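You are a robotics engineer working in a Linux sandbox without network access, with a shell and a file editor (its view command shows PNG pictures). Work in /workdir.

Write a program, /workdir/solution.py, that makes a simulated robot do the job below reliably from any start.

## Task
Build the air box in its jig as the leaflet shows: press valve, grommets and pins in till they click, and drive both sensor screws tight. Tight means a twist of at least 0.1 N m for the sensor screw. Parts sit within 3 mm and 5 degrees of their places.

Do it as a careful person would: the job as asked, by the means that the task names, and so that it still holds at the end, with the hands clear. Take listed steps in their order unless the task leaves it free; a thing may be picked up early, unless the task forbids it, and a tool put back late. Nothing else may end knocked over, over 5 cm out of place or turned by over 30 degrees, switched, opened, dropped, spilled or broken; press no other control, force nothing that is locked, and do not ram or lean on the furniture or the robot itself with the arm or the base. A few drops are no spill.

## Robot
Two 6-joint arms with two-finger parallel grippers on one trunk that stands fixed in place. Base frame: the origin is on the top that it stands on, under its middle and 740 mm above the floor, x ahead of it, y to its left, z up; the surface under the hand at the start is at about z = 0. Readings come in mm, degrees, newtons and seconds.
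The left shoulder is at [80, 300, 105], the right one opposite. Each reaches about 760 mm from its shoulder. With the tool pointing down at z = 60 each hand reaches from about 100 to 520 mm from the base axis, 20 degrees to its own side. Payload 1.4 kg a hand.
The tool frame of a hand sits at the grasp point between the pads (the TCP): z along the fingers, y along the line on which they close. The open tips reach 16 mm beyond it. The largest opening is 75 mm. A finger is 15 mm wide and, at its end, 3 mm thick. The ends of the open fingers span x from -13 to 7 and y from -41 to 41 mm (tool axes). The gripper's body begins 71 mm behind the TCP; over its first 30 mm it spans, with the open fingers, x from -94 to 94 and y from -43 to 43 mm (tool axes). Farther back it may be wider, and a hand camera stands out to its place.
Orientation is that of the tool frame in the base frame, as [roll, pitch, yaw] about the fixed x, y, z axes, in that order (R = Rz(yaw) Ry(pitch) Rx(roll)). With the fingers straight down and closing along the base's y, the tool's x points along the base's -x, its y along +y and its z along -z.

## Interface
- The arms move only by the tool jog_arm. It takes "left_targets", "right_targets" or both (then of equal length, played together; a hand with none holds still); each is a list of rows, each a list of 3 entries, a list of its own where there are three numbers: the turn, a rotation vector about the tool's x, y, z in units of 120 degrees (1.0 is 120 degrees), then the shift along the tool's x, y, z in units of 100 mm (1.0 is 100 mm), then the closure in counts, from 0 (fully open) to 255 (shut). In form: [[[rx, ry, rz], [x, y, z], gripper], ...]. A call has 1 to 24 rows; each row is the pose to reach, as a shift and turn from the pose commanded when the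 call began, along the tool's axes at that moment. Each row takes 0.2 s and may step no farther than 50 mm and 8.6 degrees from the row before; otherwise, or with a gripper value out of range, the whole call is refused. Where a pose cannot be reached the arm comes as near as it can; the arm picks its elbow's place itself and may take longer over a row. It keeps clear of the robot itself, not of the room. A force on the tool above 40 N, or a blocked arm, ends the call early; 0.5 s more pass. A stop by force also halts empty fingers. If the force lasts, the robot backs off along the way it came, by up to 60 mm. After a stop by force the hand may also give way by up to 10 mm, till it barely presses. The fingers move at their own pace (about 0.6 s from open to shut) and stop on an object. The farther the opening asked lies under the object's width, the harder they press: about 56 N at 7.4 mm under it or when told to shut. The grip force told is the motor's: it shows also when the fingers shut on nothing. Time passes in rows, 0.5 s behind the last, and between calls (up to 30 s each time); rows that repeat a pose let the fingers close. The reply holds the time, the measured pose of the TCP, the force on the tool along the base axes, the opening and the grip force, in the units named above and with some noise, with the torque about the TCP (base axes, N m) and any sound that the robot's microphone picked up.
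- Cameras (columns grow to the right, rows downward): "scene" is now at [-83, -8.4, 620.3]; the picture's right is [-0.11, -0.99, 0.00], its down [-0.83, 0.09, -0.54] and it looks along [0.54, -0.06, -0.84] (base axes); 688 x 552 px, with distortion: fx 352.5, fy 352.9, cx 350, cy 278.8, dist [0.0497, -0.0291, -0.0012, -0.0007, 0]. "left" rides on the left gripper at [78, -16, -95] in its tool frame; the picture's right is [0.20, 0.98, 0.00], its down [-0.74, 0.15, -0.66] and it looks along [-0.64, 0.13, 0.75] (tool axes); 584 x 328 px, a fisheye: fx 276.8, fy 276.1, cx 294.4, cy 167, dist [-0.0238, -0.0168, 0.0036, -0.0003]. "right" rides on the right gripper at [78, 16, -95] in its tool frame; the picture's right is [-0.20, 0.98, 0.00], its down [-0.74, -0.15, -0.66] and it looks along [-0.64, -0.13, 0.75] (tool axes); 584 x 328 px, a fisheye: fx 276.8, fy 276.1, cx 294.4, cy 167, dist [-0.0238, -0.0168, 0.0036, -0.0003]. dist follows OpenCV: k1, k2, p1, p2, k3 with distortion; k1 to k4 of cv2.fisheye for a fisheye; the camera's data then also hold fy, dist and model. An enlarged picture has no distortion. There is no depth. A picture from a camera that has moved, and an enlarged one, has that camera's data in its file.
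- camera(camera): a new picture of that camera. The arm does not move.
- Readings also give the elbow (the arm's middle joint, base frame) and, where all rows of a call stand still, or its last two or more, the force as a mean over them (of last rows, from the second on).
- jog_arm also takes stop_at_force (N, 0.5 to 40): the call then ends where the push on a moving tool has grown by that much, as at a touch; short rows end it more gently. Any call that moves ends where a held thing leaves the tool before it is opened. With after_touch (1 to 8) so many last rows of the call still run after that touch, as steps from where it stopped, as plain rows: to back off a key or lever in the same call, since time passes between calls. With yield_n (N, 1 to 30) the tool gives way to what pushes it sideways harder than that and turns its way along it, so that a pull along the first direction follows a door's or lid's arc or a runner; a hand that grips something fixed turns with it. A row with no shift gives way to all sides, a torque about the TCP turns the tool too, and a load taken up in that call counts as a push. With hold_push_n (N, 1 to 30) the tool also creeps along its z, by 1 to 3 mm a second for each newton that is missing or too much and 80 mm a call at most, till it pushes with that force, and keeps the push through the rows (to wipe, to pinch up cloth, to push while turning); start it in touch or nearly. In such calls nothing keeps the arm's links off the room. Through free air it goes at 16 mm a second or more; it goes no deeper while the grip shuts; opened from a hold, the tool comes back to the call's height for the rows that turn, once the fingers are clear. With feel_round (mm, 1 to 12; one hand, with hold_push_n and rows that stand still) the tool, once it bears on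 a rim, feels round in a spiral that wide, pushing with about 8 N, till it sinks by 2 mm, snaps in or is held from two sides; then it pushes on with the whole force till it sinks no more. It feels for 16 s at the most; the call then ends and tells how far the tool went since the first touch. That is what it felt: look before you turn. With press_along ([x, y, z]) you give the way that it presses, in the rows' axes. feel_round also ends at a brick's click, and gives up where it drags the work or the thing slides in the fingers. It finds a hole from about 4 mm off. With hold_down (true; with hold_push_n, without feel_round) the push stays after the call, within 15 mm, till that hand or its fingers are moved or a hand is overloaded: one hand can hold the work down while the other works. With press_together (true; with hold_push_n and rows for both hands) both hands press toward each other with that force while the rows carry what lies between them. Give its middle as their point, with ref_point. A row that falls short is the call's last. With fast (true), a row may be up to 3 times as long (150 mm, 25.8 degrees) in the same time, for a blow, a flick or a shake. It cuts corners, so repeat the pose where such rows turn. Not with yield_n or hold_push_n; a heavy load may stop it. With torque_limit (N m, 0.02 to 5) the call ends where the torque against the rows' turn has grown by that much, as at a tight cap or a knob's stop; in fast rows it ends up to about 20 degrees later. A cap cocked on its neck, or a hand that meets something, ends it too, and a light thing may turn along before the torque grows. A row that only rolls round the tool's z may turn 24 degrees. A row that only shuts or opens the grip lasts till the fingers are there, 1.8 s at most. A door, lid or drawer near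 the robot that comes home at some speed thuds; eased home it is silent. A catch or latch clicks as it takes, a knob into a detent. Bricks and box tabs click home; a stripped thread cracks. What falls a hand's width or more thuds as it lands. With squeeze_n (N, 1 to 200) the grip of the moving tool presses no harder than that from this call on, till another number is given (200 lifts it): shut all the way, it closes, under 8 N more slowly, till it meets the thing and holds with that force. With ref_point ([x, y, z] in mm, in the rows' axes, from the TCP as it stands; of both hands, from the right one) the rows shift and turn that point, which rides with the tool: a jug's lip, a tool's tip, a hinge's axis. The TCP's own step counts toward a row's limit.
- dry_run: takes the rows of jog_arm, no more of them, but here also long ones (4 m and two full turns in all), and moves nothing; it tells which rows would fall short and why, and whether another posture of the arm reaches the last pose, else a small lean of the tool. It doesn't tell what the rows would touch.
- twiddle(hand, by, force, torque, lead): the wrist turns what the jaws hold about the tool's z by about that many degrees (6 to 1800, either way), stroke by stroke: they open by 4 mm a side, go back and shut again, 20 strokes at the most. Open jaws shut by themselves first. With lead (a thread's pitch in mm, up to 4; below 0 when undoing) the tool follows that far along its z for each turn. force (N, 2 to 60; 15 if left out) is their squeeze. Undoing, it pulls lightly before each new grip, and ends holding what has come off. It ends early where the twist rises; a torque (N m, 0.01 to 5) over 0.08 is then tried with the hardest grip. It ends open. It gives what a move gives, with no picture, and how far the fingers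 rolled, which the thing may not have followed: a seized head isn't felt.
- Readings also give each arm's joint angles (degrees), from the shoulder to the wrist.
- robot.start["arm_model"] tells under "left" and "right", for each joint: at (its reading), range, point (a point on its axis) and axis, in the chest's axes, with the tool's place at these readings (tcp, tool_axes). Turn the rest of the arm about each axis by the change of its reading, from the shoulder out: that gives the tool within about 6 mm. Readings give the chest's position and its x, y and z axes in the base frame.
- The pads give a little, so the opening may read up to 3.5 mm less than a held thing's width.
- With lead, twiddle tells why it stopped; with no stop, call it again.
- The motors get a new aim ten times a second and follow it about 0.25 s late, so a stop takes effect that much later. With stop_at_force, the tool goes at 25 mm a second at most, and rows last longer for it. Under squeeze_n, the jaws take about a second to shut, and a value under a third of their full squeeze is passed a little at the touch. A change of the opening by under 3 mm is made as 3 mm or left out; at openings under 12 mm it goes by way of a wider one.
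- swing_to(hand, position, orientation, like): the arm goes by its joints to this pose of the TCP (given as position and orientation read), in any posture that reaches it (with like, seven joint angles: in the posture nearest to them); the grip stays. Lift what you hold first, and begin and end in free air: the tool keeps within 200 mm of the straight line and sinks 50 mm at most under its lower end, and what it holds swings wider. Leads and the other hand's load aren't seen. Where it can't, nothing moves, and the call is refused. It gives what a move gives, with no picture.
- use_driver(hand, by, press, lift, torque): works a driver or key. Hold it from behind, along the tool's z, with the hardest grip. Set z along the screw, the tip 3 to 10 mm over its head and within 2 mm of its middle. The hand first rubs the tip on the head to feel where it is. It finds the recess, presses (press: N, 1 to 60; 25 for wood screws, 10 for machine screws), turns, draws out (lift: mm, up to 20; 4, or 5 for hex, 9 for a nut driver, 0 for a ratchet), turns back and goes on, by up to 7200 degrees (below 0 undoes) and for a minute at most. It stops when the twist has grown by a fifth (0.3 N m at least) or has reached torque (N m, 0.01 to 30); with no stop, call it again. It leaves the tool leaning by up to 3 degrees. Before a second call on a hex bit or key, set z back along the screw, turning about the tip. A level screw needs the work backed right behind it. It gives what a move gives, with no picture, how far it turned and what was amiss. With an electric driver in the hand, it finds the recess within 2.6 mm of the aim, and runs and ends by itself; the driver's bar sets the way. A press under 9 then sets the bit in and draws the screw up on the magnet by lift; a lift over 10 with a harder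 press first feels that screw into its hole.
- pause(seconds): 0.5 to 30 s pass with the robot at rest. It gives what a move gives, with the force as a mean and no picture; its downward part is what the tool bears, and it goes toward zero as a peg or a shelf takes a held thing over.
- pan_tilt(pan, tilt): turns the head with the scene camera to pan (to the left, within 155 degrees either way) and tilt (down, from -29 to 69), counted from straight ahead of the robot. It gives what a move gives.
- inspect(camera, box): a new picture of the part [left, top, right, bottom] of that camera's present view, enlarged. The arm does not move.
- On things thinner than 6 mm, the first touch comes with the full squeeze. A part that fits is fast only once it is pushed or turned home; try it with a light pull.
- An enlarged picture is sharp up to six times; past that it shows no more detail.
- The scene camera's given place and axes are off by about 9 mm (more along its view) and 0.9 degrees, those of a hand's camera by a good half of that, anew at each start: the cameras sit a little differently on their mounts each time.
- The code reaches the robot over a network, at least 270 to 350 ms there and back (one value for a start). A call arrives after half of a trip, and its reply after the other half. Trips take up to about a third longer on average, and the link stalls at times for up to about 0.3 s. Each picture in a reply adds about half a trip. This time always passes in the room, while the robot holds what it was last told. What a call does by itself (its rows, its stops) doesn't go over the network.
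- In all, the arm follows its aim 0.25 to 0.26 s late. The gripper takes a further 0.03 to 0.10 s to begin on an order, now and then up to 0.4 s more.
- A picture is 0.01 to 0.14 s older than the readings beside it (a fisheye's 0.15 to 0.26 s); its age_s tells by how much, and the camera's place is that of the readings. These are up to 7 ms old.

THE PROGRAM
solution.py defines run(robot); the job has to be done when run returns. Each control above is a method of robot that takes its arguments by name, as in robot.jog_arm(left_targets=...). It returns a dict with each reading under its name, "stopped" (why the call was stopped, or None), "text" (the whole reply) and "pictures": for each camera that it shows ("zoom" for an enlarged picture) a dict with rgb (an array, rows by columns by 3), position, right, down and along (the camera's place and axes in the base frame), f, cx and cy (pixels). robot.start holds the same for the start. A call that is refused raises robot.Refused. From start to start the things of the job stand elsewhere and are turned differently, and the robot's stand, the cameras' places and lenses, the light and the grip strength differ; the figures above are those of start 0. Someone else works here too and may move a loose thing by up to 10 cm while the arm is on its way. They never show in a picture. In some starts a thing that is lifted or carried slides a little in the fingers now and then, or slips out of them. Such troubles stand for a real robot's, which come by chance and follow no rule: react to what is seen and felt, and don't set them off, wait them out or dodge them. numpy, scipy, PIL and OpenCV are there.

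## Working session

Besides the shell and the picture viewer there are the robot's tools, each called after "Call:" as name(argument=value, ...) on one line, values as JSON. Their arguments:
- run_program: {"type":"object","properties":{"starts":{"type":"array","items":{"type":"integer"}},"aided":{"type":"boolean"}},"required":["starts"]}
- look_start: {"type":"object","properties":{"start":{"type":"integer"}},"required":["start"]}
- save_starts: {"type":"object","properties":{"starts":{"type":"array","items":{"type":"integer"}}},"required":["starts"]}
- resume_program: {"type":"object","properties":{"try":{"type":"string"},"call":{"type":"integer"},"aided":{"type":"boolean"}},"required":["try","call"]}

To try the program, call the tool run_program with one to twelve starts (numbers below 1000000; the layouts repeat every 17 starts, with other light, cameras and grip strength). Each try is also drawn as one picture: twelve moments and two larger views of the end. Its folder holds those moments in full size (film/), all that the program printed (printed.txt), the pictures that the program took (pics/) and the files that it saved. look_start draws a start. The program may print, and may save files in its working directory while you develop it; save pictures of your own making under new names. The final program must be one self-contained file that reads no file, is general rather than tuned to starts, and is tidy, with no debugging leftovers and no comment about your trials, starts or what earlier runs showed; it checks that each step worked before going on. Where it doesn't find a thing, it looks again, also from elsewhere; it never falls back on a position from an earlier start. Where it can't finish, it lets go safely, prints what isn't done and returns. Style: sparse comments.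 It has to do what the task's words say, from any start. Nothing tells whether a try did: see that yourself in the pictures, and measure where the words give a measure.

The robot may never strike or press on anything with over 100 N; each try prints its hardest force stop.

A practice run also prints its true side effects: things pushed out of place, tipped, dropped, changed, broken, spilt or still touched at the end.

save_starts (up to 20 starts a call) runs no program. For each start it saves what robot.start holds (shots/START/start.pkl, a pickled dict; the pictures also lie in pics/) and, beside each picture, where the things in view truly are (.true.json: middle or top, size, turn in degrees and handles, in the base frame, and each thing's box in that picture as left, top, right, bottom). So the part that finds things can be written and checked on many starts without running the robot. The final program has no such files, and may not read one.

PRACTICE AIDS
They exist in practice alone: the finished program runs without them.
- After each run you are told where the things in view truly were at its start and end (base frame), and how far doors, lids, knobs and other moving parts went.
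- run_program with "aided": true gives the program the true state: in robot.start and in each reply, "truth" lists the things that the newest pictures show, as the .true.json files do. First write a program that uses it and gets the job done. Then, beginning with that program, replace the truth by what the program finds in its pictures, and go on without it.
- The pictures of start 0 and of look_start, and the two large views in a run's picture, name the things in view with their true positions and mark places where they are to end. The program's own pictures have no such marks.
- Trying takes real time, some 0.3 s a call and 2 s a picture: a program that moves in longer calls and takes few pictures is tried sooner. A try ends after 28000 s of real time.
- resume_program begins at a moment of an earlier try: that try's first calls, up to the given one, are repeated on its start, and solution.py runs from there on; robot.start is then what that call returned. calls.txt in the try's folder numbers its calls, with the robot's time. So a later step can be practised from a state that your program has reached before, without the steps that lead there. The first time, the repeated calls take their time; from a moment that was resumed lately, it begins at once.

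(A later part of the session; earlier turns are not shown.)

```bash
cd /workdir; cat src/e_arm.py; sed -n 95,183p src/c_models.py
```

```text
# ---------------------------------------------------------------- the arms

LOW, HIGH = np.array([-148, -88, 2, -88, -88, -118.]), np.array([148, 118, 175, 88, 88, 118.])
FOREARM, TOOL = np.array([-60, 0, 245.]), np.array([44, 0, 166.3])
STIFFNESS = np.array([80, 80, 80, 10, 10, 10.])
FRICTION = np.array([.4, 1, .8, .7, .55, .5])
PLAY = np.array([.14, .05, .02, .05, .05, .05])
OPEN = 75.
SUBSETS = [used for n in range(1, 7) for used in itertools.combinations(range(6), n)]


def hinge(axis, angles, offset):
    """Poses that are shifted by offset and then turned about one of their axes."""
    T = np.zeros(np.shape(angles) + (4, 4))
    i, j = (axis + 1) % 3, (axis + 2) % 3
    T[..., axis, axis] = T[..., 3, 3] = 1
    T[..., i, i] = T[..., j, j] = np.cos(angles * DEG)
    T[..., j, i] = np.sin(angles * DEG)
    T[..., i, j] = -T[..., j, i]
    T[..., :3, 3] = offset
    return T


def links(side, q):
    """The frames at the six joints and at the tool, for any number of joint vectors."""
    a, b, c, d, e, f = np.moveaxis(np.asarray(q, float), -1, 0)
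    steps = [hinge(2, a, (60, 300 * side, 105.1)), hinge(1, b, (20, 0, 0)), hinge(1, c, (0, 0, 264)),
             hinge(1, d, FOREARM), hinge(0, -e, (0, 0, 74)), hinge(2, f, (0, 0, 0)), pose(TOOL)]
    return list(itertools.accumulate(steps, np.matmul))


def solve(side, T):
    """Joint angles for any number of tool poses; nan where out of reach."""
    R = T[..., :3, :3]
    wrist = T[..., :3, 3] - R @ TOOL - (60, 300 * side, 105.1)
    a = np.arctan2(wrist[..., 1], wrist[..., 0])
    cos, sin = np.cos(a)[..., None], np.sin(a)[..., None]
    ahead, across = cos * R[..., 0, :] + sin * R[..., 1, :], cos * R[..., 1, :] - sin * R[..., 0, :]
    e = np.arcsin(np.clip(across[..., 2], -1, 1))
    f = np.arctan2(across[..., 0], across[..., 1])
    pitch = np.arctan2(ahead[..., 2], R[..., 2, 2])
    r = np.hypot(wrist[..., 0], wrist[..., 1]) - 20 - 74 * np.sin(pitch)
    z = wrist[..., 2] - 74 * np.cos(pitch)
    length = norm(FOREARM)
    k = (r * r + z * z - 264 ** 2 - length ** 2) / (2 * 264 * length)
    bend = np.arccos(np.where(np.abs(k) < 1, k, np.nan))
    b = np.arctan2(r, z) - np.arctan2(length * np.sin(bend), 264 + length * k)
    c = bend - math.atan2(FOREARM[0], FOREARM[2])
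    return wrap(np.stack([a, b, c, pitch - b - c, e, f], -1) / DEG)


def leeway(q):
    """How far the joints are from their stops and the elbow from being straight."""
    room = np.minimum(np.minimum(q - LOW, HIGH - q).min(-1), np.minimum(q[..., 2] - 26, 82 - np.abs(q[..., 4])))
    return np.nan_to_num(room, nan=-99.)


def jacobian(frames, point):
    """The nudge of a point on the tool for a degree at each joint."""
    axes = np.stack([sign * F[..., :3, k] for F, k, sign in zip(frames, (2, 1, 1, 1, 0, 2), (1, 1, 1, 1, -1, 1))], -2)
    arms = np.stack([point - F[..., :3, 3] for F in frames[:6]], -2)
    return np.swapaxes(np.concatenate([np.cross(axes, arms) * DEG, axes], -1), -1, -2)


def wind_up(frames, force, point):
    """How much farther the joints must be sent for a point of the tool to push with this force."""
    return force @ jacobian(frames, point)[..., :3, :] / (1000 * DEG * DEG * STIFFNESS)


def carried(lever):
    """Turns a nudge about one point into the same nudge about a point this far off."""
    M = np.eye(6)
    M[:3, 3:] = np.cross(np.eye(3), lever).T * DEG
    return M


def holding_torques(frames):
    masses = [(1.5, 2, (0, 0, 0)), (1., 2, FOREARM / 2), (.45, 3, (0, 0, 10)), (.4, 5, (0, 0, 35)), (.9, 6, (-25, 0, -95))]
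    torques = np.zeros(6)
    for k, (mass, link, point) in enumerate(masses):
        point = (frames[1][:3, 3] + frames[2][:3, 3]) / 2 if k == 0 else apply(frames[link], point)
        torques[:k + 2] -= (9.81e-3 * mass / DEG * jacobian(frames, point)[2])[:k + 2]
    return torques


def ways_along(path):
    """The way in which each joint goes, or is next to go, at each step of a path."""
    ways, way = [], np.zeros(6)
    for step in np.diff(path, axis=0)[::-1]:
        way = np.where(np.abs(step) > .03, np.sign(step), way)
        ways.insert(0, way)
    for k in range(1, len(ways)):
        ways[k] = np.where(ways[k] == 0, ways[k - 1], ways[k])
    return ways


def tool_pose(reply, name):
    return pose(reply[name + '_position'], Rotation.from_euler('xyz', reply[name + '_orientation'], degrees=True).as_matrix())


def rows_for(moves, openings):
    """Rows for the robot, with turns that go on past half a turn without a jump."""
    rows, turn = [], np.zeros(3)
    for move, opening in zip(moves, openings):
        v = rotvec(move)
        turn = min(v, v - 360 * unit(v), key=lambda x: norm(x - turn))
        rows.append([(turn / 120).tolist(), (move[:3, 3] / 100).tolist(), round(255 * (1 - np.clip(opening / OPEN, 0, 1)))])
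    return rows


def camera_pose(picture):
    axes = np.column_stack([picture['right'], picture['down'], picture['along']])
    return pose(picture['position'], Rotation.from_matrix(axes).as_matrix())


class Setback(Exception):
    """A step failed in a way that a new look may mend."""


class Stopped(Setback):
    """A move ended early."""


class Arm:
    """One arm: its readings, a filter for where it truly is, and moves that allow for its soft joints.

    The filter holds joint offsets, give under the arm's weight, a nudge of the base, a nudge of the tool
    in its own axes, and what is left over near the present posture.
    """
    OFFSETS, GIVE, BASE, MOUNT, LOCAL = slice(0, 6), slice(6, 10), slice(10, 16), slice(16, 22), slice(22, 28)
    LEFT_OVER = np.array([.7, .7, .7, .15, .15, .15])

    def __init__(self, robot, name):
        self.robot, self.name, self.side = robot, name, 1 if name == 'left' else -1
        self.x = np.zeros(28)
        self.x[self.GIVE] = .06, .03, .22, .3
        self.P = np.diag(np.square(np.r_[.7, .5, .5, 2, 2.5, 2.5, .06, .06, .15, .2, 7, 7, 2, .4, .6, .7,
                                         1.2, .6, 1.2, .5, .5, .5, self.LEFT_OVER]))
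        self.lens = robot.start['pictures'][name]
        self.eye = self.given_eye = inv(tool_pose(robot.start, name)) @ camera_pose(self.lens)
        self.q, self.way = None, np.zeros(6)
        self.drag, self.drag_cov = np.c_[np.zeros(6), FRICTION], np.array([np.diag([.25, .2]) ** 2] * 6)
        self.held, self.calibrated, self.in_step = None, False, False
        self.opening, self.sounds, self.refused = OPEN, '', []
        self.read(robot.start)
        self.aim = self.q.copy()

    def read(self, reply):
        j = reply[self.name + '_joint angles']
        self.track(np.array([-self.side * j[0], j[1], j[3], j[4], self.side * (j[5] - 90), -self.side * j[6]]),
                   tool_pose(reply, self.name))
        self.width, self.squeeze = reply[self.name + '_width'], reply[self.name + '_gripper_force']
        self.twist = reply[self.name + '_moment'][2]

    def track(self, q, T):
        """Takes the joint readings q, made finer by the tool's pose as read."""
        frames = links(self.side, q)
        J = jacobian(frames, T[:3, 3]) / np.array([[.1]] * 3 + [[.05]] * 3)
        q = q + np.linalg.solve(J.T @ J + 400 * np.eye(6), J.T @ (between(frames[-1], T) / ([.1] * 3 + [.05] * 3)))
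        if self.q is not None:
            self.way = np.clip(self.way + (q - self.q) / .15, -1, 1)
            keep = np.ones(28)
            keep[self.LOCAL] = math.exp(-norm((q - self.q) * [2, 2, 2, 1, 1, .5]) / 120)
            self.x *= keep
            self.P *= np.outer(keep, keep)
            self.P[self.LOCAL, self.LOCAL] += np.diag(self.LEFT_OVER ** 2 * (1 - keep[-1] ** 2))
        self.q = q

    def model(self, q, way=0.):
        """The true tool pose at these readings, and how it changes with the filter's state."""
        torques = holding_torques(links(self.side, q))[1:5]
        frames = links(self.side, q + self.x[self.OFFSETS] + np.r_[0, self.x[self.GIVE] * torques, 0] - PLAY * way)
        foot = pose(frames[0][:3, 3])
        T = nudged(foot, self.x[self.BASE]) @ inv(foot) @ frames[-1] @ nudged(np.eye(4), self.x[self.MOUNT])
        J = jacobian(frames, frames[-1][:3, 3])
        return nudged(T, self.x[self.LOCAL]), np.hstack(
            [J, J[:, 1:5] * torques, carried(T[:3, 3] - foot[:3, 3]), np.kron(np.eye(2), T[:3, :3]), np.eye(6)])

    @property
    def T(self):
        return self.model(self.q, self.way)[0]

    @property
    def offsets(self):
        """About what must be added to the readings to give the joints' true angles."""
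        return self.x[self.OFFSETS] + np.r_[0, self.x[self.GIVE] * (5, 4, .3, 0), 0]

    @property
    def ends(self):
        """What must go before and after a pose of the nominal arm to give the true one."""
        foot = pose((60, 300 * self.side, 105))
        return nudged(foot, self.x[self.BASE]) @ inv(foot), nudged(np.eye(4), self.x[self.MOUNT])

    def frames(self, q):
        """Nearly the true frames of the joints and the tool, for any number of readings."""
        base, mount = self.ends
        *frames, tool = links(self.side, q + self.offsets)
        return [base @ frame for frame in frames] + [base @ tool @ mount]

    def reach(self, T):
        """Nearly the readings for any number of true tool poses."""
        base, mount = self.ends
        return solve(self.side, inv(base) @ T @ inv(mount)) - self.offsets

    def joints(self, T, way=0.):
        """The readings at which the tool is truly at T."""
        q = rough = self.reach(T)
        for _ in range(3):
            if not np.isnan(q).any():
                q = q + rough - self.reach(self.model(q, way)[0])
        return q

    def camera(self):
        """The camera's pose, its covariance, and how it changes with the filter's state."""
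        T, J = self.model(self.q, self.way)
        J = carried(T[:3, :3] @ self.eye[:3, 3]) @ J
        return T @ self.eye, J @ self.P @ J.T, J

    def picture(self, centre, radius=math.inf):
        """A view from the hand's camera that takes in a ball, or as much round its middle as there is."""
        p, size = apply(inv(self.camera()[0]), centre), np.array(self.lens['rgb'].shape[1::-1])
        half = np.clip(self.lens['f'] * radius / norm(p), size[0] / 12, size[1] / 2)
        middle = (self.lens['cx'], self.lens['cy']) + self.lens['f'] * angle(p, UP) * DEG * unit(p[:2])
        middle = np.clip(middle, half + (50, 0), size - half - (50, 0))
        zoom = self.robot.inspect(camera=self.name, box=np.r_[middle - half, middle + half].tolist())['pictures']['zoom']
        T = camera_pose(zoom) @ inv(self.given_eye)
        if norm(between(links(self.side, self.q)[-1], T)) > .4:
            self.track(solve(self.side, T), T)
        T, cov, _ = self.camera()
        view = View(zoom, T)
        view.cov = cov
        return view

    def learn(self, seen, cov):
        """Takes in a camera pose that was fitted with camera() as its prior."""
        T, prior, J = self.camera()
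        gain = self.P @ J.T @ np.linalg.inv(prior)
        self.x += gain @ between(T, seen)
        self.P += gain @ (cov - prior) @ gain.T

    def call(self, control, **arguments):
        try:
            reply = getattr(self.robot, control)(**arguments)
        except self.robot.Refused as refusal:
            self.aim, self.in_step = self.q.copy(), False
            raise Stopped(str(refusal)) from None
        self.read(reply)
        self.sounds += ''.join(line for line in reply['text'].splitlines() if line.startswith('heard'))
        if reply['stopped'] or 'out of reach' in reply['text']:
            self.aim, self.in_step = self.q.copy(), False
            self.drag_cov[:, 0, 0] += 1
            raise Stopped(reply['stopped'] or 'out of reach')

    def play(self, aims, openings=None):
        """Sends the joints through these aims, one for each row, with more rows where a step is too long."""
        self.fall_in()
        rows, last = [], self.aim
        for aim, opening in zip(aims, openings or [self.opening] * len(aims)):
            aim = np.clip(aim, LOW + .3, HIGH - .3)
            for n in itertools.count(1):
                path = np.linspace(last, aim, n + 1)
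                poses = links(self.side, path)[-1]
                if all(norm(d[:3]) < 46 and norm(d[3:]) < 8.3 for d in map(between, poses, poses[1:])):
                    break
            rows += [(q, T, opening) for q, T in zip(path[1:], poses[1:])]
            last = aim
        for first in range(0, len(rows), 24):
            path, poses, widths = zip(*rows[first:first + 24])
            targets = rows_for(inv(links(self.side, self.aim)[-1]) @ np.array(poses), widths)
            self.aim, self.opening = path[-1], widths[-1]
            self.call('jog_arm', **{self.name + '_targets': targets})

    def check(self, path, opening):
        """Asks whether the robot's own guard lets these postures pass, and remembers the first that it doesn't."""
        self.fall_in()
        rows = rows_for(inv(links(self.side, self.aim)[-1]) @ links(self.side, path)[-1], [opening] * len(path))
        short = re.search(r'row (\d+): the arm would meet', self.robot.dry_run(**{self.name + '_targets': rows})['text'])
        if short:
            self.refused.append(path[int(short[1]) - 1])
            raise Setback('the arm would meet the robot')

    def fall_in(self):
        """After a stop the motors' aim is not known; a move to a pose given outright sets it again."""
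        if not self.in_step:
            T = links(self.side, self.q)[-1]
            self.aim, self.in_step, self.drag[:, 0] = self.q.copy(), True, 0
            with suppress(Stopped):
                self.call('swing_to', hand=self.name, position=T[:3, 3].tolist(),
                          orientation=Rotation.from_matrix(T[:3, :3]).as_euler('xyz', degrees=True).tolist())

    def fingers(self, opening):
        self.play([self.aim], [opening])

    def open_up(self, opening):
        """Eases the joints and opens the fingers, even if a force stops the first calls."""
        for _ in range(5):
            with suppress(Stopped):
                return self.play([self.q + self.lag(0)] * 3, [self.opening] * 2 + [opening])
        raise Setback('the fingers do not open')

    def lag(self, way):
        """How far the aim must lead each joint for it to move this way."""
        return self.drag[:, 0] + way * self.drag[:, 1]

    def steer(self, path, rest=2, free=True, push=0., opening=None):
        """Follows joint readings, a row for each, then rests. Without a push, it ends with the joints at ease."""
        path = np.array([self.q, *path])
        if np.isnan(path).any():
            raise Stopped('out of reach')
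        ways = ways_along(path)
        aims = list(path[1:] + [self.lag(way) for way in ways] + push)
        last = aims[-1]
        aims += [last] * rest + ([] if np.any(push) else [path[-1] + self.lag(0)])
        self.play(aims, None if opening is None else [opening] * len(aims))
        travel = np.abs(np.diff(path, axis=0)).sum(0)
        self.drag_cov += np.minimum(travel.max() / 25, 1) * np.diag([.2, .06]) ** 2 + np.diag([.04, .02]) ** 2
        for j in np.nonzero(ways[-1] * free)[0]:
            h = np.array([1, ways[-1][j]])
            gain = self.drag_cov[j] @ h / (h @ self.drag_cov[j] @ h + (.08 + .01 * min(travel.max(), 15)) ** 2)
            self.drag[j] += gain * np.clip(last[j] - self.q[j] - h @ self.drag[j], -1, 1)
            self.drag_cov[j] -= np.outer(gain, h @ self.drag_cov[j])
            self.way[j] = ways[-1][j]

    def line(self, T, step=12., **options):
        """A straight move of the tool, from where it is."""
        start, d = self.T, between(self.T, T)
        n = math.ceil(max(norm(d[:3]) / step, norm(d[3:]) / 6, 1))
        way = np.clip((self.joints(T) - self.q) / .15 + self.way, -1, 1)
        path = np.array([self.joints(nudged(start, d * k / n), way) for k in range(1, n + 1)])
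        self.steer(np.where(np.abs(path - self.q).max(0) < .12, self.q, path), **options)

    def settle(self, T, point=(1, 0, 12), weights=None, within=.5, tries=5):
        """Brings a point of the tool to its place at T with as few joints as will do; gives what it is still off by.

        A joint cannot slide by less than a few tenths of a degree, so it backs off and comes again.
        """
        weights = np.diag([1, 1, 1, .25, .25, .25]) if weights is None else weights
        for attempt in range(tries + 1):
            here = self.T @ pose(point)
            d = weights @ between(here, T @ pose(point))
            if attempt == tries or norm(d) < within:
                return norm(d)
            J = weights @ jacobian(self.frames(self.q), here[:3, 3])
            options = []
            for used in map(list, SUBSETS):
                step = np.zeros(6)
                step[used] = np.linalg.solve(J[:, used].T @ J[:, used] + .01 * np.eye(len(used)), J[:, used].T @ d)
                options.append((norm(np.r_[J @ step - d, .13 * J[:, used].ravel()]) + .02 * len(used), step, used))
            _, step, used = min(options, key=lambda o: o[0])
            way = np.zeros(6)
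            way[used] = np.where(np.abs(step) > .45, np.sign(step), np.where(self.way < 0, -1, 1))[used]
            goal = self.q + step + PLAY * (way - self.way) * np.abs(way)
            back = np.where((goal - self.q) * way > .45, self.q, goal - .55 * way)
            self.steer([back] * 2 * bool(np.any(back != self.q)) + [goal])

def cover_shape():
    s = Shape(2)
    s.box(-98, 98, -68, 68, 7, 11, 12.5)
    s.block(-93, 93, -63, 63, 0, 7, 8)
    s.solid(outline(-93, 93, -63, 63, 11, 8, 1), outline(-74, 74, -44, 44, 39, 8, 1))
    s.loop(outline(-93, 93, -63, 63, 11, 8))
    for lug in LUGS:
        s.lathe((*lug, 0), [(11, 7), (11, 13)])
        s.ring((*lug, 13), 5.1)
    s.box(-63, 5, -18, 18, 39, 65)
    s.block(5, 28, -18, 18, 39, 56)
    s.loop(outline(SOCKET[0] - 7.5, SOCKET[0] + 7.5, -7.2, 7.2, 65))
    for hole in SCREW_HOLES:
        s.ring((*hole, 65), 2.9)
    s.lathe((54, 0, 0), [(22, 39), (22, 79)])
    s.ring((54, 0, 79), 17.6)
    return s


def sensor_shape():
    s = Shape(.8)
    s.box(-29, 35, -11, 11, 0, 3.4)
    for x, y in SCREW_HOLES:
        s.ring((x - SOCKET[0], y, 3.4), 3.6)
    shoulder, top = outline(-11.6, 11.6, -11, 11, 21.7, 2, 1), outline(-9.6, 9.6, -9, 9, 23.7, .1, 1)
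    s.prism(shoulder - [0, 0, 17.3], shoulder)
    s.solid(shoulder, top)
    s.loop(top[::2])
    s.box(-6.1, 6.1, -23.5, -11, 9, 20.6)
    s.box(-6.9, 6.9, -6, 6, -23.7, 0)
    return s


def turned(profile, rings=None, bore=0):
    s = Shape(.8)
    s.lathe((0, 0, 0), profile, rings=rings)
    if bore:
        s.ring((0, 0, profile[-1][1]), bore)
    return s


def pole_shape():
    s = Shape(20)
    s.lathe((0, 0, 0), [(55, 0), (55, 16), (44, 16), (44, 60), (26, 60), (26, 160)])
    return s


def base_shape():
    s = Shape(2)
    for radius, low, high in ((40, 0, 60), (52, 60, 140)):
        s.block(-radius, radius, -radius, radius, low, high, .58 * radius)
    for a in (-1, 1):
        s.edge((35.5 * a, -90, 2), (35.5 * a, -35, 2))
        for y in (-90, -50):
            s.ring((20 * a, y, 2), 2.7)
    s.edge((-25, -100, 2), (25, -100, 2))
    return s


SHAPES = {name: shape.done() for name, shape in dict(
    jig=jig_shape(), rack=plate(115, 55, 18, 7, 3, RACK_HOLES), stand=stand_shape(), pole=pole_shape(), base=base_shape(),
    housing=housing_shape(), filter=filter_shape(), cover=cover_shape(), sensor=sensor_shape(),
    valve=turned([(5.8, -7.2), (7, -6), (7, 0), (11, 0), (11, 9.6), (9.5, 11)], (0, 2, 3, 4, 5)),
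    grommet=turned([(8.6, -11), (10, -9.6), (10, 0), (14.5, 0), (14.5, 10), (9, 10), (9, 11.5)], (0, 3, 4, 6), 3.1),
    pin=turned([(2.6, -16), (4, -14.6), (4, 0), (8, 0), (8, 11.8), (6.8, 13)], (0, 2, 3, 5)),
    screw=turned([(1.9, -14), (2.9, -13), (2.9, 0), (5.4, 0), (5.4, 3), (4.3, 4.1)], (0, 2, 3, 5))).items()}

# ---------------------------------------------------------------- the hand

# Sections of a finger as (z, back, front, thickness), from its tip up.
FINGER = np.array([[15.5, -4, 6.5, 2.8], [12, -7.5, 6.6, 3.3], [-12.3, -29, 7, 7.3], [-39, -55, 10, 16],
                   [-60, -94, 12, 25]])


def fingers_shape(width):
    s = Shape(1)
    for side in (-1, 1):
        def place(points):
            return (np.array(points, float) + [0, width / 2, 0]) * [1, side, 1]

        sections = [place(outline(back, front, 0, thick, z)) for z, back, front, thick in FINGER]
        for low, high in zip(sections, sections[1:]):
            s.solid(low, high)
        for ends in (((6.6, 2.9, 14), (6.7, 7.25, -12.3)), ((6.5, .8, 15), (6.5, 2.2, 15)),
                     ((5.5, 0, 14.7), (-3.5, 0, 14.2)), ((-6.8, 0, 12.1), (-16.8, 0, 1.5))):
            s.edge(*place(ends))
    s.block(-94, 14, -75, 75, -95, -60)
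    return s.done()
```

```bash
cd /workdir; sed -n 1,30p src/c_models.py; cat lg.sh; for s in 172 173 175 176 178 179 181 185 183 186; do echo "== $s"; awk '/STEP 13/,/STEP 15/' runs/038_start$s/log.txt | grep -E "STEP|feel_way|felt|gauge|!!|pick " | cut -c1-150; done
```

```text
# ---------------------------------------------------------------- the parts

PLATES, LARGE = ('jig', 'rack', 'stand'), ('housing', 'filter', 'cover')
SMALL = ('sensor', 'grommet', 'valve', 'pin', 'screw')
COUNTS = dict(housing=1, filter=1, cover=1, sensor=1, grommet=3, valve=1, pin=4, screw=2)
EARS = [(-124, 0), (124, 38), (124, -38)]
LUGS = list(itertools.product((-60, 60), (-80, 80)))
BOSS = (-40, -14.6)
SCREW_HOLES = [(-53, 0), (-5, 0)]
SOCKET = (-32, 0)
RACK_HOLES = {'grommet': [(-90, 26), (-28, 26), (34, 26)], 'valve': [(90, 26)],
              'pin': [(x, -30) for x in (-75, -25, 25, 75)]}
STAND_HOLES = {'sensor': [(-55, 30)], 'screw': [(-70, -32), (-25, -32)]}
TOPS = dict(housing=(0, 0, 4.4), filter=(0, 0, 57), cover=(-6, 0, 65), sensor=(0, 0, 23.7), grommet=(0, 0, 11.5),
            valve=(0, 0, 11), pin=(0, 0, 13), screw=(0, 0, 4.1))
FLANGE = 69.3

# The leaflet's steps: where a part ends on its host, how deep it goes in, how high it may stay once it has found its
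# way, from how far aside it does, from how high it comes, and the push in N.
Seat = namedtuple('Seat', 'kind host at depth stop mouth lift push')
SEATS = [Seat('housing', 'jig', (0, 0, 12), 16, 5, 4, 30, 0),
         Seat('valve', 'housing', (*BOSS, 12), 7.2, 6.3, 1.6, 20, 30),
         *[Seat('grommet', 'housing', (*ear, 55), 11, 7.5, 1.7, 23, 30) for ear in EARS],
         Seat('filter', 'housing', (0, 0, 25.5), 30, 22, 2.3, 52, 0),
         Seat('cover', 'housing', (0, 0, 63), 7, 3.8, 2.2, 24, 0),
         *[Seat('pin', 'cover', (*lug, 13), 16, 12, 2.1, 26, 30) for lug in LUGS],
         Seat('sensor', 'cover', (*SOCKET, 65), 23.7, 4, 1.5, 32, 0),
         *[Seat('screw', 'cover', (*hole, 75.4), 7, 1.4, 1.4, 15, 0) for hole in SCREW_HOLES]]
BORES = {'grommet': 10.3, 'valve': 7.3, 'pin': 4.3, 'sensor': 7.3, 'screw': 2.7}

#!/bin/bash
# lg.sh START [depth 0..3] [from call] [to call]
d=$(ls -d /workdir/runs/*_start$1 | tail -1); [ -d /workdir/runs/$1 ] && d=/workdir/runs/$1
awk -v D=${2:-1} -v a=${3:-0} -v b=${4:-99999} '{n=substr($0,1,4)+0; if (substr($0,1,4)!~/^ *[0-9]+$/) {if(last>=a&&last<=b)print; next}; last=n; r=substr($0,6); match(r,/^ */); if (RLENGTH<=2*D && n>=a && n<=b) print}' $d/log.txt | grep -v -E "TEXT \[.stops so far[^']*.\] *$" | sed -E "s/  +/ /g; s/TRUE-est/T-e/" | cut -c1-${CW:-150}
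== 172
 609 STEP 13 fit the screw robot 1281s real 1786s cpu 167s mem 328
 609   pick right screw k 74 at [172.3 -68.6 4.6] tilt 77
 629   feel_way 1 ray [0.1 0.1 -1.0] lean 40
 633    felt [9.0 -0.9 10.1] P 0.00 err [0.3 0.1 -2.6]
 639    felt [0.2 1.3 1.5] P 0.98 err [0.1 -0.5 -2.2]
 639   feel_way -> True False
 646     gauge screw True [-0.3 0.2 -0.3 0.2 -0.4 -0.0] sup 0.85 TRUE-est [-1.3 -0.4 0.0] tilt 0/0
 646 STEP 14 fit the screw robot 1366s real 1932s cpu 183s mem 328
 646   pick right screw k 25 at [189.8 -328.0 4.2] tilt 78
 667   feel_way 1 ray [0.8 0.6 -0.0] lean 51
 672    felt [7.8 0.6 7.4] P 0.00 err [0.2 0.1 -0.2]
 679    felt [-0.6 -0.8 -0.7] P 0.99 err [0.5 0.5 -0.1]
 679   feel_way -> True False
 685     gauge screw True [-0.1 -0.0 -0.4 -0.3 -0.5 0.0] sup 0.90 TRUE-est [-1.3 0.1 0.3] tilt 0/0
 685 STEP 15 tighten a screw robot 1444s real 2050s cpu 189s mem 328
== 173
 559 STEP 13 fit the screw robot 1139s real 1618s cpu 148s mem 313
 559   pick left screw k 73 at [166.5 47.7 4.7] tilt 78
 579   feel_way 1 ray [-0.1 -0.0 -1.0] lean 35
 583    felt [8.8 -2.3 7.2] P 0.00 err [0.0 -0.0 -0.3]
 589    felt [-0.0 1.2 -0.6] P 0.99 err [0.0 -0.5 -0.1]
 589   feel_way -> True False
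 596     gauge screw True [-0.1 0.3 -0.4 -0.1 0.2 0.0] sup 0.70 TRUE-est [-0.8 0.0 -0.1] tilt 0/0
 596 STEP 14 fit the screw robot 1222s real 1729s cpu 164s mem 313
 596   pick left screw k 25 at [203.8 162.3 4.6] tilt 78
 616   feel_way 1 ray [0.7 0.7 -0.1] lean 49
 620    felt [8.2 0.4 7.2] P 0.00 err [0.1 0.1 -0.1]
 624    felt [-0.6 -1.3 -0.6] P 0.98 err [0.6 0.9 -0.1]
 624   feel_way -> True False
 630     gauge screw True [-0.0 -0.0 -0.5 -0.3 -0.1 0.0] sup 0.83 TRUE-est [-0.9 -0.3 0.3] tilt 0/0
 630 STEP 15 tighten a screw robot 1292s real 1830s cpu 171s mem 313
== 175
 651 STEP 13 fit the screw robot 1369s real 1763s cpu 186s mem 339
 651   pick left screw k 48 at [390.1 7.3 4.6] tilt 77
 673   feel_way 1 ray [-0.0 -0.4 -0.9] lean 62
 678    felt [9.2 -0.7 8.2] P 0.00 err [-0.0 -0.4 -1.0]
 682    felt [2.9 -0.6 2.5] P 0.22 err [-0.2 -0.2 -0.7]
 688    felt [2.8 -1.3 2.2] P 0.35 err [-0.6 0.3 -0.7]
 694    felt [2.7 0.4 2.5] P 0.59 err [-1.5 0.4 -1.0]
 699    felt [3.2 -0.7 2.6] P 0.77 err [-2.2 0.8 -1.1]
 704    felt [7.2 -2.1 6.4] P 0.00 err [-0.8 0.4 -0.6]
 709    felt [3.4 -0.8 2.7] P 0.63 err [-1.7 0.6 -1.1]
 713    felt [3.5 -0.2 2.5] P 0.51 err [-1.2 0.9 0.1]
 713   feel_way -> False False
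 719   feel_way 1.40 ray [-0.0 -0.4 -0.9] lean 62
 726    felt [8.2 -1.4 7.9] P 0.00 err [-0.0 -0.3 -0.9]
 732    felt [-0.7 -1.0 -0.1] P 0.98 err [0.4 0.5 -0.5]
 732   feel_way -> True False
 739     gauge screw True [-0.1 0.2 -0.1 -0.0 -0.2 -0.0] sup 0.75 TRUE-est [-1.1 -0.6 -0.3] tilt 0/0
 739 STEP 14 fit the screw robot 1570s real 2303s cpu 207s mem 339
 739   pick left screw k 20 at [212.6 540.4 4.3] tilt 78
 759   feel_way 1 ray [0.9 0.3 0.4] lean 76
 765    felt [10.2 -1.2 6.7] P 0.00 err [0.1 0.1 0.1]
 771    felt [3.1 0.7 0.3] P 0.81 err [-1.6 -0.4 -0.1]
 778    felt [10.3 -6.0 5.7] P 0.00 err [-0.5 -0.1 0.5]
 784    felt [4.3 -0.1 0.1] P 0.79 err [-2.4 -0.3 0.2]
 791    felt [11.5 -2.3 6.6] P 0.00 err [-1.6 -0.2 0.4]
 798    felt [6.3 0.1 2.0] P 0.06 err [-1.5 -0.2 0.5]
 804    felt [0.3 2.0 -1.3] P 0.92 err [-0.3 -0.8 0.9]
 804   feel_way -> True False
 810     gauge screw True [-0.1 0.1 -0.2 -0.6 -0.4 0.0] sup 0.79 TRUE-est [-0.1 0.2 -0.1] tilt 0/1
 810 STEP 15 tighten a screw robot 1728s real 2671s cpu 216s mem 339
== 176
 622 STEP 13 fit the screw robot 1273s real 1689s cpu 170s mem 319
 622   pick left screw k 43 at [173.3 623.4 4.6] tilt 77
 643   feel_way 1 ray [-0.1 -0.1 -1.0] lean 40
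 647    felt [10.1 -3.7 9.7] P 0.00 err [-0.1 -0.1 -2.2]
 650    felt [1.4 1.1 1.3] P 0.98 err [-0.6 -0.5 -2.0]
 650   feel_way -> True False
 657     gauge screw True [-0.2 0.2 -0.5 0.1 0.1 0.0] sup 0.85 TRUE-est [0.5 0.7 0.1] tilt 0/0
 657 STEP 14 fit the screw robot 1350s real 1792s cpu 184s mem 319
 657   pick left screw k 19 at [370.9 -36.7 4.4] tilt 78
 679   feel_way 1 ray [0.9 0.2 0.4] lean 79
 683    felt [10.0 -1.1 8.1] P 0.00 err [-0.6 -0.2 -0.6]
 691    felt [2.9 -0.7 1.3] P 0.76 err [-1.6 0.1 -0.7]
 696    felt [1.8 1.5 -0.7] P 0.99 err [-1.9 -0.6 -0.6]
 696   feel_way -> True False
 703     gauge screw True [-0.2 -0.0 -0.3 -0.1 -0.5 -0.0] sup 0.96 TRUE-est [0.7 1.6 -0.0] tilt 0/1
 703 STEP 15 tighten a screw robot 1443s real 1956s cpu 190s mem 319
== 178
 725 STEP 13 fit the screw robot 1609s real 2099s cpu 244s mem 397
 725   pick right screw k 18 at [297.4 -513.0 4.7] tilt 78
 753   pick left screw k 44 at [144.8 -31.3 4.4] tilt 78
 777   feel_way 1 ray [-0.1 -0.1 -1.0] lean 45
 782    felt [6.8 -2.4 9.9] P 0.00 err [-0.3 -0.2 -2.4]
 786    felt [1.5 -2.9 8.0] P 0.00 err [-0.2 -0.2 -1.9]
 794    felt [1.9 -1.8 4.6] P 0.05 err [-0.1 -0.4 -1.8]
 799    felt [1.4 -0.4 0.6] P 0.98 err [-0.7 -0.4 -1.6]
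 799   feel_way -> True False
 806     gauge screw True [-0.1 0.0 -0.3 0.2 -0.8 0.0] sup 0.82 TRUE-est [0.6 -0.2 0.5] tilt 0/1
 806 STEP 14 fit the screw robot 1798s real 2365s cpu 271s mem 397
 810   pick right screw k 23 at [313.8 -129.9 4.5] tilt 78
 833   feel_way 1 ray [0.5 0.9 0.1] lean 57
 838    felt [7.6 0.6 6.3] P 0.00 err [-0.0 -0.1 0.3]
 843    felt [0.0 -1.9 -1.8] P 0.99 err [0.3 1.3 0.4]
 843   feel_way -> True False
 849     gauge screw True [-0.2 -0.1 -0.1 0.3 -0.3 -0.0] sup 0.89 TRUE-est [0.6 -0.7 0.5] tilt 0/0
 849 STEP 15 tighten a screw robot 1896s real 2480s cpu 284s mem 397
== 179
 732 STEP 13 fit the screw robot 1520s real 2022s cpu 208s mem 332
 732   pick right screw k 20 at [125.1 -643.1 4.6] tilt 78
 761   pick left screw k 24 at [135.2 129.8 4.5] tilt 78
 782   feel_way 1 ray [0.4 -0.9 0.0] lean 56
 788    felt [6.9 1.4 8.0] P 0.00 err [0.1 -0.2 -0.5]
 796    felt [2.3 -2.6 2.9] P 0.09 err [0.0 -0.1 -0.4]
 801    felt [0.0 0.9 -0.8] P 0.99 err [0.2 -0.9 -0.2]
 801   feel_way -> True False
 807     gauge screw True [-0.2 0.2 -0.3 -0.8 -0.3 0.0] sup 0.98 TRUE-est [0.9 1.2 0.0] tilt 0/1
 807 STEP 14 fit the screw robot 1693s real 2227s cpu 231s mem 332
 811   pick right screw k 41 at [128.9 -593.3 4.4] tilt 77
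 834   feel_way 1 ray [-0.2 -0.1 -1.0] lean 30
 839    felt [8.0 2.4 9.3] P 0.00 err [-0.2 -0.1 -1.9]
 844    felt [1.5 -0.4 0.7] P 0.99 err [-0.7 0.1 -1.6]
 844   feel_way -> True False
 851     gauge screw True [-0.2 0.0 -0.3 -0.1 -0.4 0.0] sup 0.92 TRUE-est [0.4 0.2 0.0] tilt 0/0
 851 STEP 15 tighten a screw robot 1785s real 2352s cpu 238s mem 332
== 181
 780 STEP 13 fit the screw robot 1609s real 2048s cpu 176s mem 351
 780   pick right screw k 45 at [123.2 -633.6 4.7] tilt 77
 811   pick left screw k 25 at [129.2 119.5 4.6] tilt 78
 834   feel_way 1 ray [0.4 -0.9 -0.1] lean 49
 841    felt [7.7 -1.0 7.8] P 0.00 err [0.2 -0.4 -0.4]
 846    felt [-0.5 1.4 -0.4] P 0.99 err [0.4 -1.1 -0.4]
 846   feel_way -> True False
 852     gauge screw True [-0.2 0.1 -0.4 -0.6 -0.2 0.0] sup 0.96 TRUE-est [-0.6 -0.1 0.3] tilt 0/1
 852 STEP 14 fit the screw robot 1772s real 2234s cpu 199s mem 351
 856   pick right screw k 22 at [422.3 -254.8 4.5] tilt 78
 871   pick -> the screw is not where it was w 12.00
 871 !! Setback: the screw is not where it was
 970   pick right screw k 53 at [409.4 -263.9 4.5] tilt 78
 995   pick right screw k 27 at [159.0 -621.7 4.8] tilt 78
1017   feel_way 1 ray [0.7 0.7 -0.2] lean 41
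1021    felt [8.1 0.4 6.5] P 0.00 err [-0.2 -0.2 0.2]
1025    felt [-0.0 -0.6 -1.6] P 0.99 err [0.0 0.3 0.3]
1025   feel_way -> True False
1031     gauge screw True [-0.2 -0.0 -0.1 0.2 -0.5 0.0] sup 0.94 TRUE-est [-0.5 0.5 0.1] tilt 0/0
1031 STEP 15 tighten a screw robot 2061s real 2584s cpu 252s mem 362
== 185
 698 STEP 13 fit the screw robot 1434s real 1855s cpu 203s mem 373
 698   pick right screw k 51 at [381.5 -361.5 4.5] tilt 78
 727   pick left screw k 43 at [152.4 27.2 4.4] tilt 77
 751   feel_way 1 ray [-0.2 -0.0 -1.0] lean 41
 758    felt [6.6 -0.1 8.4] P 0.00 err [-0.1 -0.0 -1.2]
 765    felt [-2.2 -0.2 4.0] P 0.12 err [-0.1 -0.0 -1.1]
 770    felt [0.8 1.7 0.6] P 0.96 err [-0.6 -0.9 -1.0]
 770   feel_way -> True False
 777     gauge screw True [-0.1 0.2 -0.5 -0.3 -0.4 0.0] sup 0.97 TRUE-est [-0.2 0.7 0.5] tilt 0/0
 777 STEP 14 fit the screw robot 1614s real 2066s cpu 229s mem 373
 781   pick right screw k 24 at [161.7 -287.1 4.5] tilt 78
 802   feel_way 1 ray [0.6 0.8 0.1] lean 55
 806    felt [9.5 1.7 7.1] P 0.00 err [0.0 -0.0 -0.1]
 813    felt [-0.0 -1.0 -1.3] P 0.99 err [0.2 0.6 0.1]
 813   feel_way -> True False
 819     gauge screw True [-0.2 -0.0 -0.1 -0.1 -0.5 0.0] sup 0.94 TRUE-est [-0.6 -0.0 0.3] tilt 0/0
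 819 STEP 15 tighten a screw robot 1709s real 2173s cpu 241s mem 373
== 183
 640 STEP 13 fit the screw robot 1317s real 1826s cpu 187s mem 311
 640   pick right screw k 19 at [419.4 -321.8 4.6] tilt 78
 671   pick left screw k 25 at [131.7 122.5 4.6] tilt 78
 692   feel_way 1 ray [0.4 -0.9 -0.1] lean 50
 696    felt [6.4 -0.4 7.4] P 0.00 err [0.1 -0.2 -0.2]
 699    felt [0.7 0.6 -0.9] P 0.99 err [-0.2 -0.3 -0.1]
 699   feel_way -> True False
 705     gauge screw True [-0.0 0.2 -0.3 -0.5 -0.1 0.0] sup 0.98 TRUE-est [-1.6 0.1 0.6] tilt 0/1
 705 STEP 14 fit the screw robot 1464s real 1997s cpu 212s mem 311
 709   pick right screw k 42 at [114.0 -628.8 4.6] tilt 78
 733   feel_way 1 ray [-0.1 -0.0 -1.0] lean 35
 738    felt [6.7 1.6 8.3] P 0.00 err [-0.1 0.0 -1.1]
 746    felt [0.0 0.2 2.4] P 0.91 err [-0.1 -0.0 -1.5]
 746   feel_way -> True False
 753     gauge screw False [-0.4 0.5 1.9 0.1 -0.7 7.7] sup 0.19 TRUE-est [-1.0 -10.8 -1.7] tilt 118/1
 757     gauge screw False [-0.4 0.2 1.8 0.1 -0.7 7.5] sup 0.20 TRUE-est [-1.0 -10.8 -1.7] tilt 118/1
 757 !! Setback: the screw is not where it was
 757    at persist fit secure gauge
 791     gauge screw False [0.0 0.2 0.1 -0.0 0.1 0.0] sup 0.05 TRUE-est [-1.3 -10.6 0.1] tilt 118/0
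 795     gauge screw False [0.1 0.0 0.0 0.0 0.1 0.0] sup 0.12 TRUE-est [-1.3 -10.6 0.1] tilt 118/0
1262 !! Setback: no screw is to be seen
1295     gauge screw False [-0.0 0.2 0.2 0.0 0.1 0.0] sup 0.04 TRUE-est [-1.0 -10.7 -0.1] tilt 118/0
1299     gauge screw True [7.8 -0.4 -0.3 -0.4 41.0 -0.0] sup 0.57 TRUE-est [-5.5 -10.3 -1.0] tilt 118/41
1299   pick right screw k 22 at [339.5 -93.7 146.0] tilt 41
1303   pick -> no room for the hand at the screw w 20.70
1303 !! Setback: no way to move the screw
1338     gauge screw True [11.1 -0.2 -0.2 0.8 43.4 0.4] sup 0.54 TRUE-est [-8.7 -10.4 -1.1] tilt 118/43
1342     gauge screw True [10.8 -0.9 -0.4 -0.6 42.8 -0.1] sup 0.56 TRUE-est [-8.4 -9.8 -0.9] tilt 118/43
1342   pick right screw k 18 at [342.4 -94.2 145.9] tilt 43
1346   pick -> the screw is not where it was w 20.70
1346 !! Setback: the screw is not where it was
1346    at persist fit clear_away fetch pick see_part
1374   pick left screw k 26 at [316.4 294.0 22.6] tilt 78
1380   pick -> the screw is not where it was w 21.50
1380 !! Setback: the screw is not where it was
1380    at persist fit fetch pick see_part
== 186
 666 STEP 13 fit the screw robot 1395s real 1836s cpu 194s mem 309
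 670   pick left screw k 27 at [272.9 415.7 4.5] tilt 78
 691   feel_way 1 ray [0.4 -0.9 -0.3] lean 38
 694    felt [6.4 -0.6 7.3] P 0.00 err [0.1 -0.2 -0.2]
 702    felt [-1.7 0.9 3.6] P 0.10 err [-0.0 -0.0 -0.1]
 709    felt [-0.2 1.0 -0.2] P 0.94 err [-0.1 -0.4 -0.1]
 709   feel_way -> True False
 715     gauge screw True [-0.0 0.1 -0.3 -0.4 -0.4 0.0] sup 0.94 TRUE-est [-1.2 0.4 0.6] tilt 0/1
 715 STEP 14 fit the screw robot 1500s real 1991s cpu 207s mem 309
 719   pick right screw k 20 at [209.9 -388.8 4.4] tilt 77
 740   feel_way 1 ray [0.9 -0.1 0.4] lean 75
 744    felt [9.7 2.3 8.3] P 0.00 err [-0.6 0.1 -0.6]
 750    felt [4.6 2.1 7.0] P 0.00 err [-0.4 0.0 -0.4]
 755    felt [2.6 1.2 1.9] P 0.36 err [-0.5 -0.0 -0.4]
 760    felt [-0.0 1.4 1.0] P 0.86 err [0.2 -0.5 -0.3]
 765    felt [-0.2 1.1 1.2] P 0.91 err [0.4 -0.7 -0.4]
 765   feel_way -> True False
 771     gauge screw True [11.0 -0.5 -0.4 0.2 43.2 0.1] sup 0.54 TRUE-est [-7.8 49.1 -0.8] tilt 0/43
 775     gauge screw False [10.8 -0.8 -0.3 0.2 43.2 0.1] sup 0.17 TRUE-est [-7.8 49.1 -0.8] tilt 0/43
 775   pick right screw k 22 at [344.8 -196.1 145.8] tilt 43
 786   pick -> the screw is not where it was w 12.00
 786 !! Setback: the screw is not where it was
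 822     gauge screw True [8.7 0.1 -1.1 -0.3 45.5 -0.1] sup 0.59 TRUE-est [-5.9 48.1 0.1] tilt 0/45
 826     gauge screw True [9.0 1.1 -0.8 -0.8 44.6 -0.3] sup 0.66 TRUE-est [-6.1 47.1 -0.4] tilt 0/45
 826   pick right screw k 15 at [343.1 -194.1 145.4] tilt 45
 830   pick -> None w 21.10
 830 !! Setback: no way to move the screw
 867     gauge screw True [8.7 -0.0 -1.2 0.2 45.5 0.1] sup 0.56 TRUE-est [-6.0 48.2 0.2] tilt 0/46
 871     gauge screw True [8.8 0.1 -0.4 -0.6 43.7 -0.3] sup 0.59 TRUE-est [-6.1 48.0 -0.6] tilt 0/44
 871   pick right screw k 25 at [343.1 -195.0 145.6] tilt 44
 875   pick -> the screw is not where it was w 21.10
 875 !! Setback: the screw is not where it was
 875    at persist fit clear_away fetch pick see_part
 912     gauge screw True [8.8 -0.5 -1.3 0.3 45.7 0.1] sup 0.64 TRUE-est [-5.9 48.7 0.1] tilt 0/46
 916     gauge screw True [8.8 1.0 -0.4 -0.4 43.7 -0.2] sup 0.59 TRUE-est [-6.1 47.1 -0.8] tilt 0/44
 916   pick right screw k 16 at [343.1 -194.1 145.8] tilt 44
 920   pick -> the screw is not where it was w 21.10
 920 !! Setback: the screw is not where it was
 920    at persist fit clear_away fetch pick see_part
 956     gauge screw True [8.8 -0.8 -1.2 -0.2 45.5 -0.1] sup 0.77 TRUE-est [-6.1 49.0 0.2] tilt 0/46
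 960     gauge screw True [8.8 1.0 -0.4 -0.5 43.8 -0.3] sup 0.61 TRUE-est [-6.2 47.2 -0.6] tilt 0/44
 960   pick right screw k 19 at [343.2 -194.2 145.6] tilt 44
 964   pick -> the screw is not where it was w 21.10
 964 !! Setback: the screw is not where it was
 964    at persist fit clear_away fetch pick see_part
```

```bash
cd /workdir; CW=170 ./lg.sh 183 3 725 757; echo; CW=170 ./lg.sh 186 3 735 772; grep -n "" runs/038_start183/calls.txt | sed -n 744,752p | cut -c1-200
```

```text
 725 grip [-1.3 0.1 -0.9 0.0 0.3 0.0] sup 0.69 w 9.30 T-e [-0.3 -0.7 -0.9] tilt 77/77
 725 locate r [0.0 0.0 0.0 0.0 0.0 0.0]
 725 insert screw tilt 0
 729 locate r [0.2 -0.0 -0.5 0.0 0.0 0.1] jig0.77 rac0.76 hou0.75 cov0.64 sen0.74
 730 grip [0.2 0.1 -0.2 -0.0 0.0 0.0] sup 0.89 w 9.30 T-e [-1.9 0.6 0.0] tilt 6/2
 730 locate r [-0.1 0.0 0.0 -0.0 0.0 0.0] cov0.70 sen0.84
 732 locate r [1.1 -1.4 -0.0 -0.0 0.0 -0.1] jig0.84 rac0.79 hou0.73 cov0.65 sen0.70
 733 grip [-0.0 -0.0 -0.0 0.0 -0.6 -0.0] sup 0.90 w 9.30 T-e [-2.2 0.1 -0.0] tilt 4/1
 733 locate r [-0.0 -0.0 -0.0 -0.0 0.0 -0.1] jig0.50 cov0.65 sen0.83
 733 feel_way 1 ray [-0.1 -0.0 -1.0] lean 35
 736 settle 0.32
 737 tap [-0.4 1.9 8.0] [0.7 1.7 -1.6] T-e [-0.4 0.6 0.1] tilt 6/2
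 738 stir [0.2 1.6 7.6] [-0.2 -0.5 -0.1] T-e [-0.7 0.8 0.4] tilt 3/1
 738 felt [6.7 1.6 8.3] P 0.00 err [-0.1 0.0 -1.1]
 743 settle 0.38
 744 tap [0.1 0.3 3.8] [-0.2 -0.6 0.8] T-e [-0.1 0.2 0.2] tilt 3/1
 745 stir [0.2 0.0 0.6] [0.1 -0.7 -0.1] T-e [-1.2 0.5 1.4] tilt 3/1
 746 stir [-0.0 0.3 0.7] [0.1 -0.7 0.0] T-e [-1.0 1.2 1.3] tilt 3/1
 746 felt [0.0 0.2 2.4] P 0.91 err [-0.1 -0.0 -1.5]
 746 feel_way -> True False
 752 locate r [-0.4 0.6 0.8 0.2 0.1 0.1] cov0.68 sen0.57
 753 locate r [0.0 -0.0 0.1 -0.0 0.0 0.0] cov0.74 sen0.64
 753 gauge screw False [-0.4 0.5 1.9 0.1 -0.7 7.7] sup 0.19 T-e [-1.0 -10.8 -1.7] tilt 118/1
 756 locate r [0.7 -1.2 -0.6 -0.1 -0.1 -0.2] rac0.90 hou0.74 cov0.48 sen0.62
 757 locate r [-0.0 -0.1 0.2 0.0 0.0 -0.0] rac0.90 cov0.45 sen0.66
 757 gauge screw False [-0.4 0.2 1.8 0.1 -0.7 7.5] sup 0.20 T-e [-1.0 -10.8 -1.7] tilt 118/1
 757 !! Setback: the screw is not where it was
 757 at persist fit secure gauge
 757 recover

 736 locate r [0.5 -0.4 0.4 -0.1 0.1 -0.0] cov0.88 sen0.73
 737 grip [-0.2 0.0 0.0 0.1 -2.0 -0.4] sup 0.75 w 9.40 T-e [0.0 0.7 0.8] tilt 5/2
 737 locate r [-0.1 -0.4 0.2 0.0 0.0 0.2] cov0.88 sen0.69
 739 locate r [-0.4 0.6 -0.0 -0.0 0.0 -0.0] cov0.89 sen0.70
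 740 grip [0.2 0.1 -0.1 -0.1 -0.8 0.2] sup 0.72 w 9.40 T-e [-0.6 0.9 1.0] tilt 4/1
 740 locate r [-0.3 0.3 0.1 0.0 -0.0 -0.1] cov0.89 sen0.69
 740 feel_way 1 ray [0.9 -0.1 0.4] lean 75
 742 settle 0.40
 743 tap [2.6 1.7 7.5] [-0.1 -0.4 0.4] T-e [1.7 1.0 0.6] tilt 4/0
 744 stir [3.1 2.3 7.7] [-0.1 -0.0 0.2] T-e [1.1 0.4 0.5] tilt 4/0
 744 felt [9.7 2.3 8.3] P 0.00 err [-0.6 0.1 -0.6]
 748 settle 0.44
 749 tap [2.0 1.1 7.1] [-1.6 -0.2 1.6] T-e [2.1 0.5 0.5] tilt 6/2
 750 stir [3.8 2.2 5.8] [0.7 -1.1 -0.2] T-e [2.3 -0.3 1.8] tilt 3/1
 750 felt [4.6 2.1 7.0] P 0.00 err [-0.4 0.0 -0.4]
 752 settle 0.42
 753 tap [1.6 0.5 3.2] [0.0 0.4 -0.5] T-e [2.0 0.2 0.6] tilt 4/0
 754 stir [1.9 0.8 2.1] [0.6 -0.5 0.4] T-e [1.8 0.0 1.7] tilt 3/1
 755 stir [2.5 1.1 0.9] [0.7 -0.7 -0.3] T-e [2.3 -0.3 2.8] tilt 3/1
 755 felt [2.6 1.2 1.9] P 0.36 err [-0.5 -0.0 -0.4]
 758 settle 0.21
 759 tap [0.7 0.6 1.8] [-0.5 0.8 -0.2] T-e [1.6 0.8 0.2] tilt 5/1
 760 stir [0.6 1.1 0.2] [-0.1 -0.4 0.6] T-e [1.9 0.3 1.8] tilt 4/0
 760 felt [-0.0 1.4 1.0] P 0.86 err [0.2 -0.5 -0.3]
 763 settle 0.41
 764 tap [0.0 0.3 2.0] [0.6 0.7 -0.5] T-e [1.3 1.1 -0.1] tilt 4/1
 765 stir [0.5 0.8 0.3] [0.0 -0.5 0.2] T-e [2.1 -0.4 1.6] tilt 4/0
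 765 felt [-0.2 1.1 1.2] P 0.91 err [0.4 -0.7 -0.4]
 765 feel_way -> True False
 770 locate r [-1.0 -0.5 -0.5 0.1 -0.1 -0.0] jig0.90 rac0.91 hou0.86 cov0.80 sen0.75
 771 locate r [0.1 0.1 0.7 -0.0 0.2 -0.0] cov0.85 sen0.80
 771 gauge screw True [11.0 -0.5 -0.4 0.2 43.2 0.1] sup 0.54 T-e [-7.8 49.1 -0.8] tilt 0/43
744:744 1547.0 s jog_arm
745:745 1550.3 s jog_arm
746:746 1553.5 s jog_arm
747:747 1555.2 s jog_arm
748:748 1557.4 s jog_arm
749:749 1557.9 s dry_run
750:750 1563.7 s jog_arm
751:751 1565.9 s jog_arm
752:752 1566.2 s inspect
```

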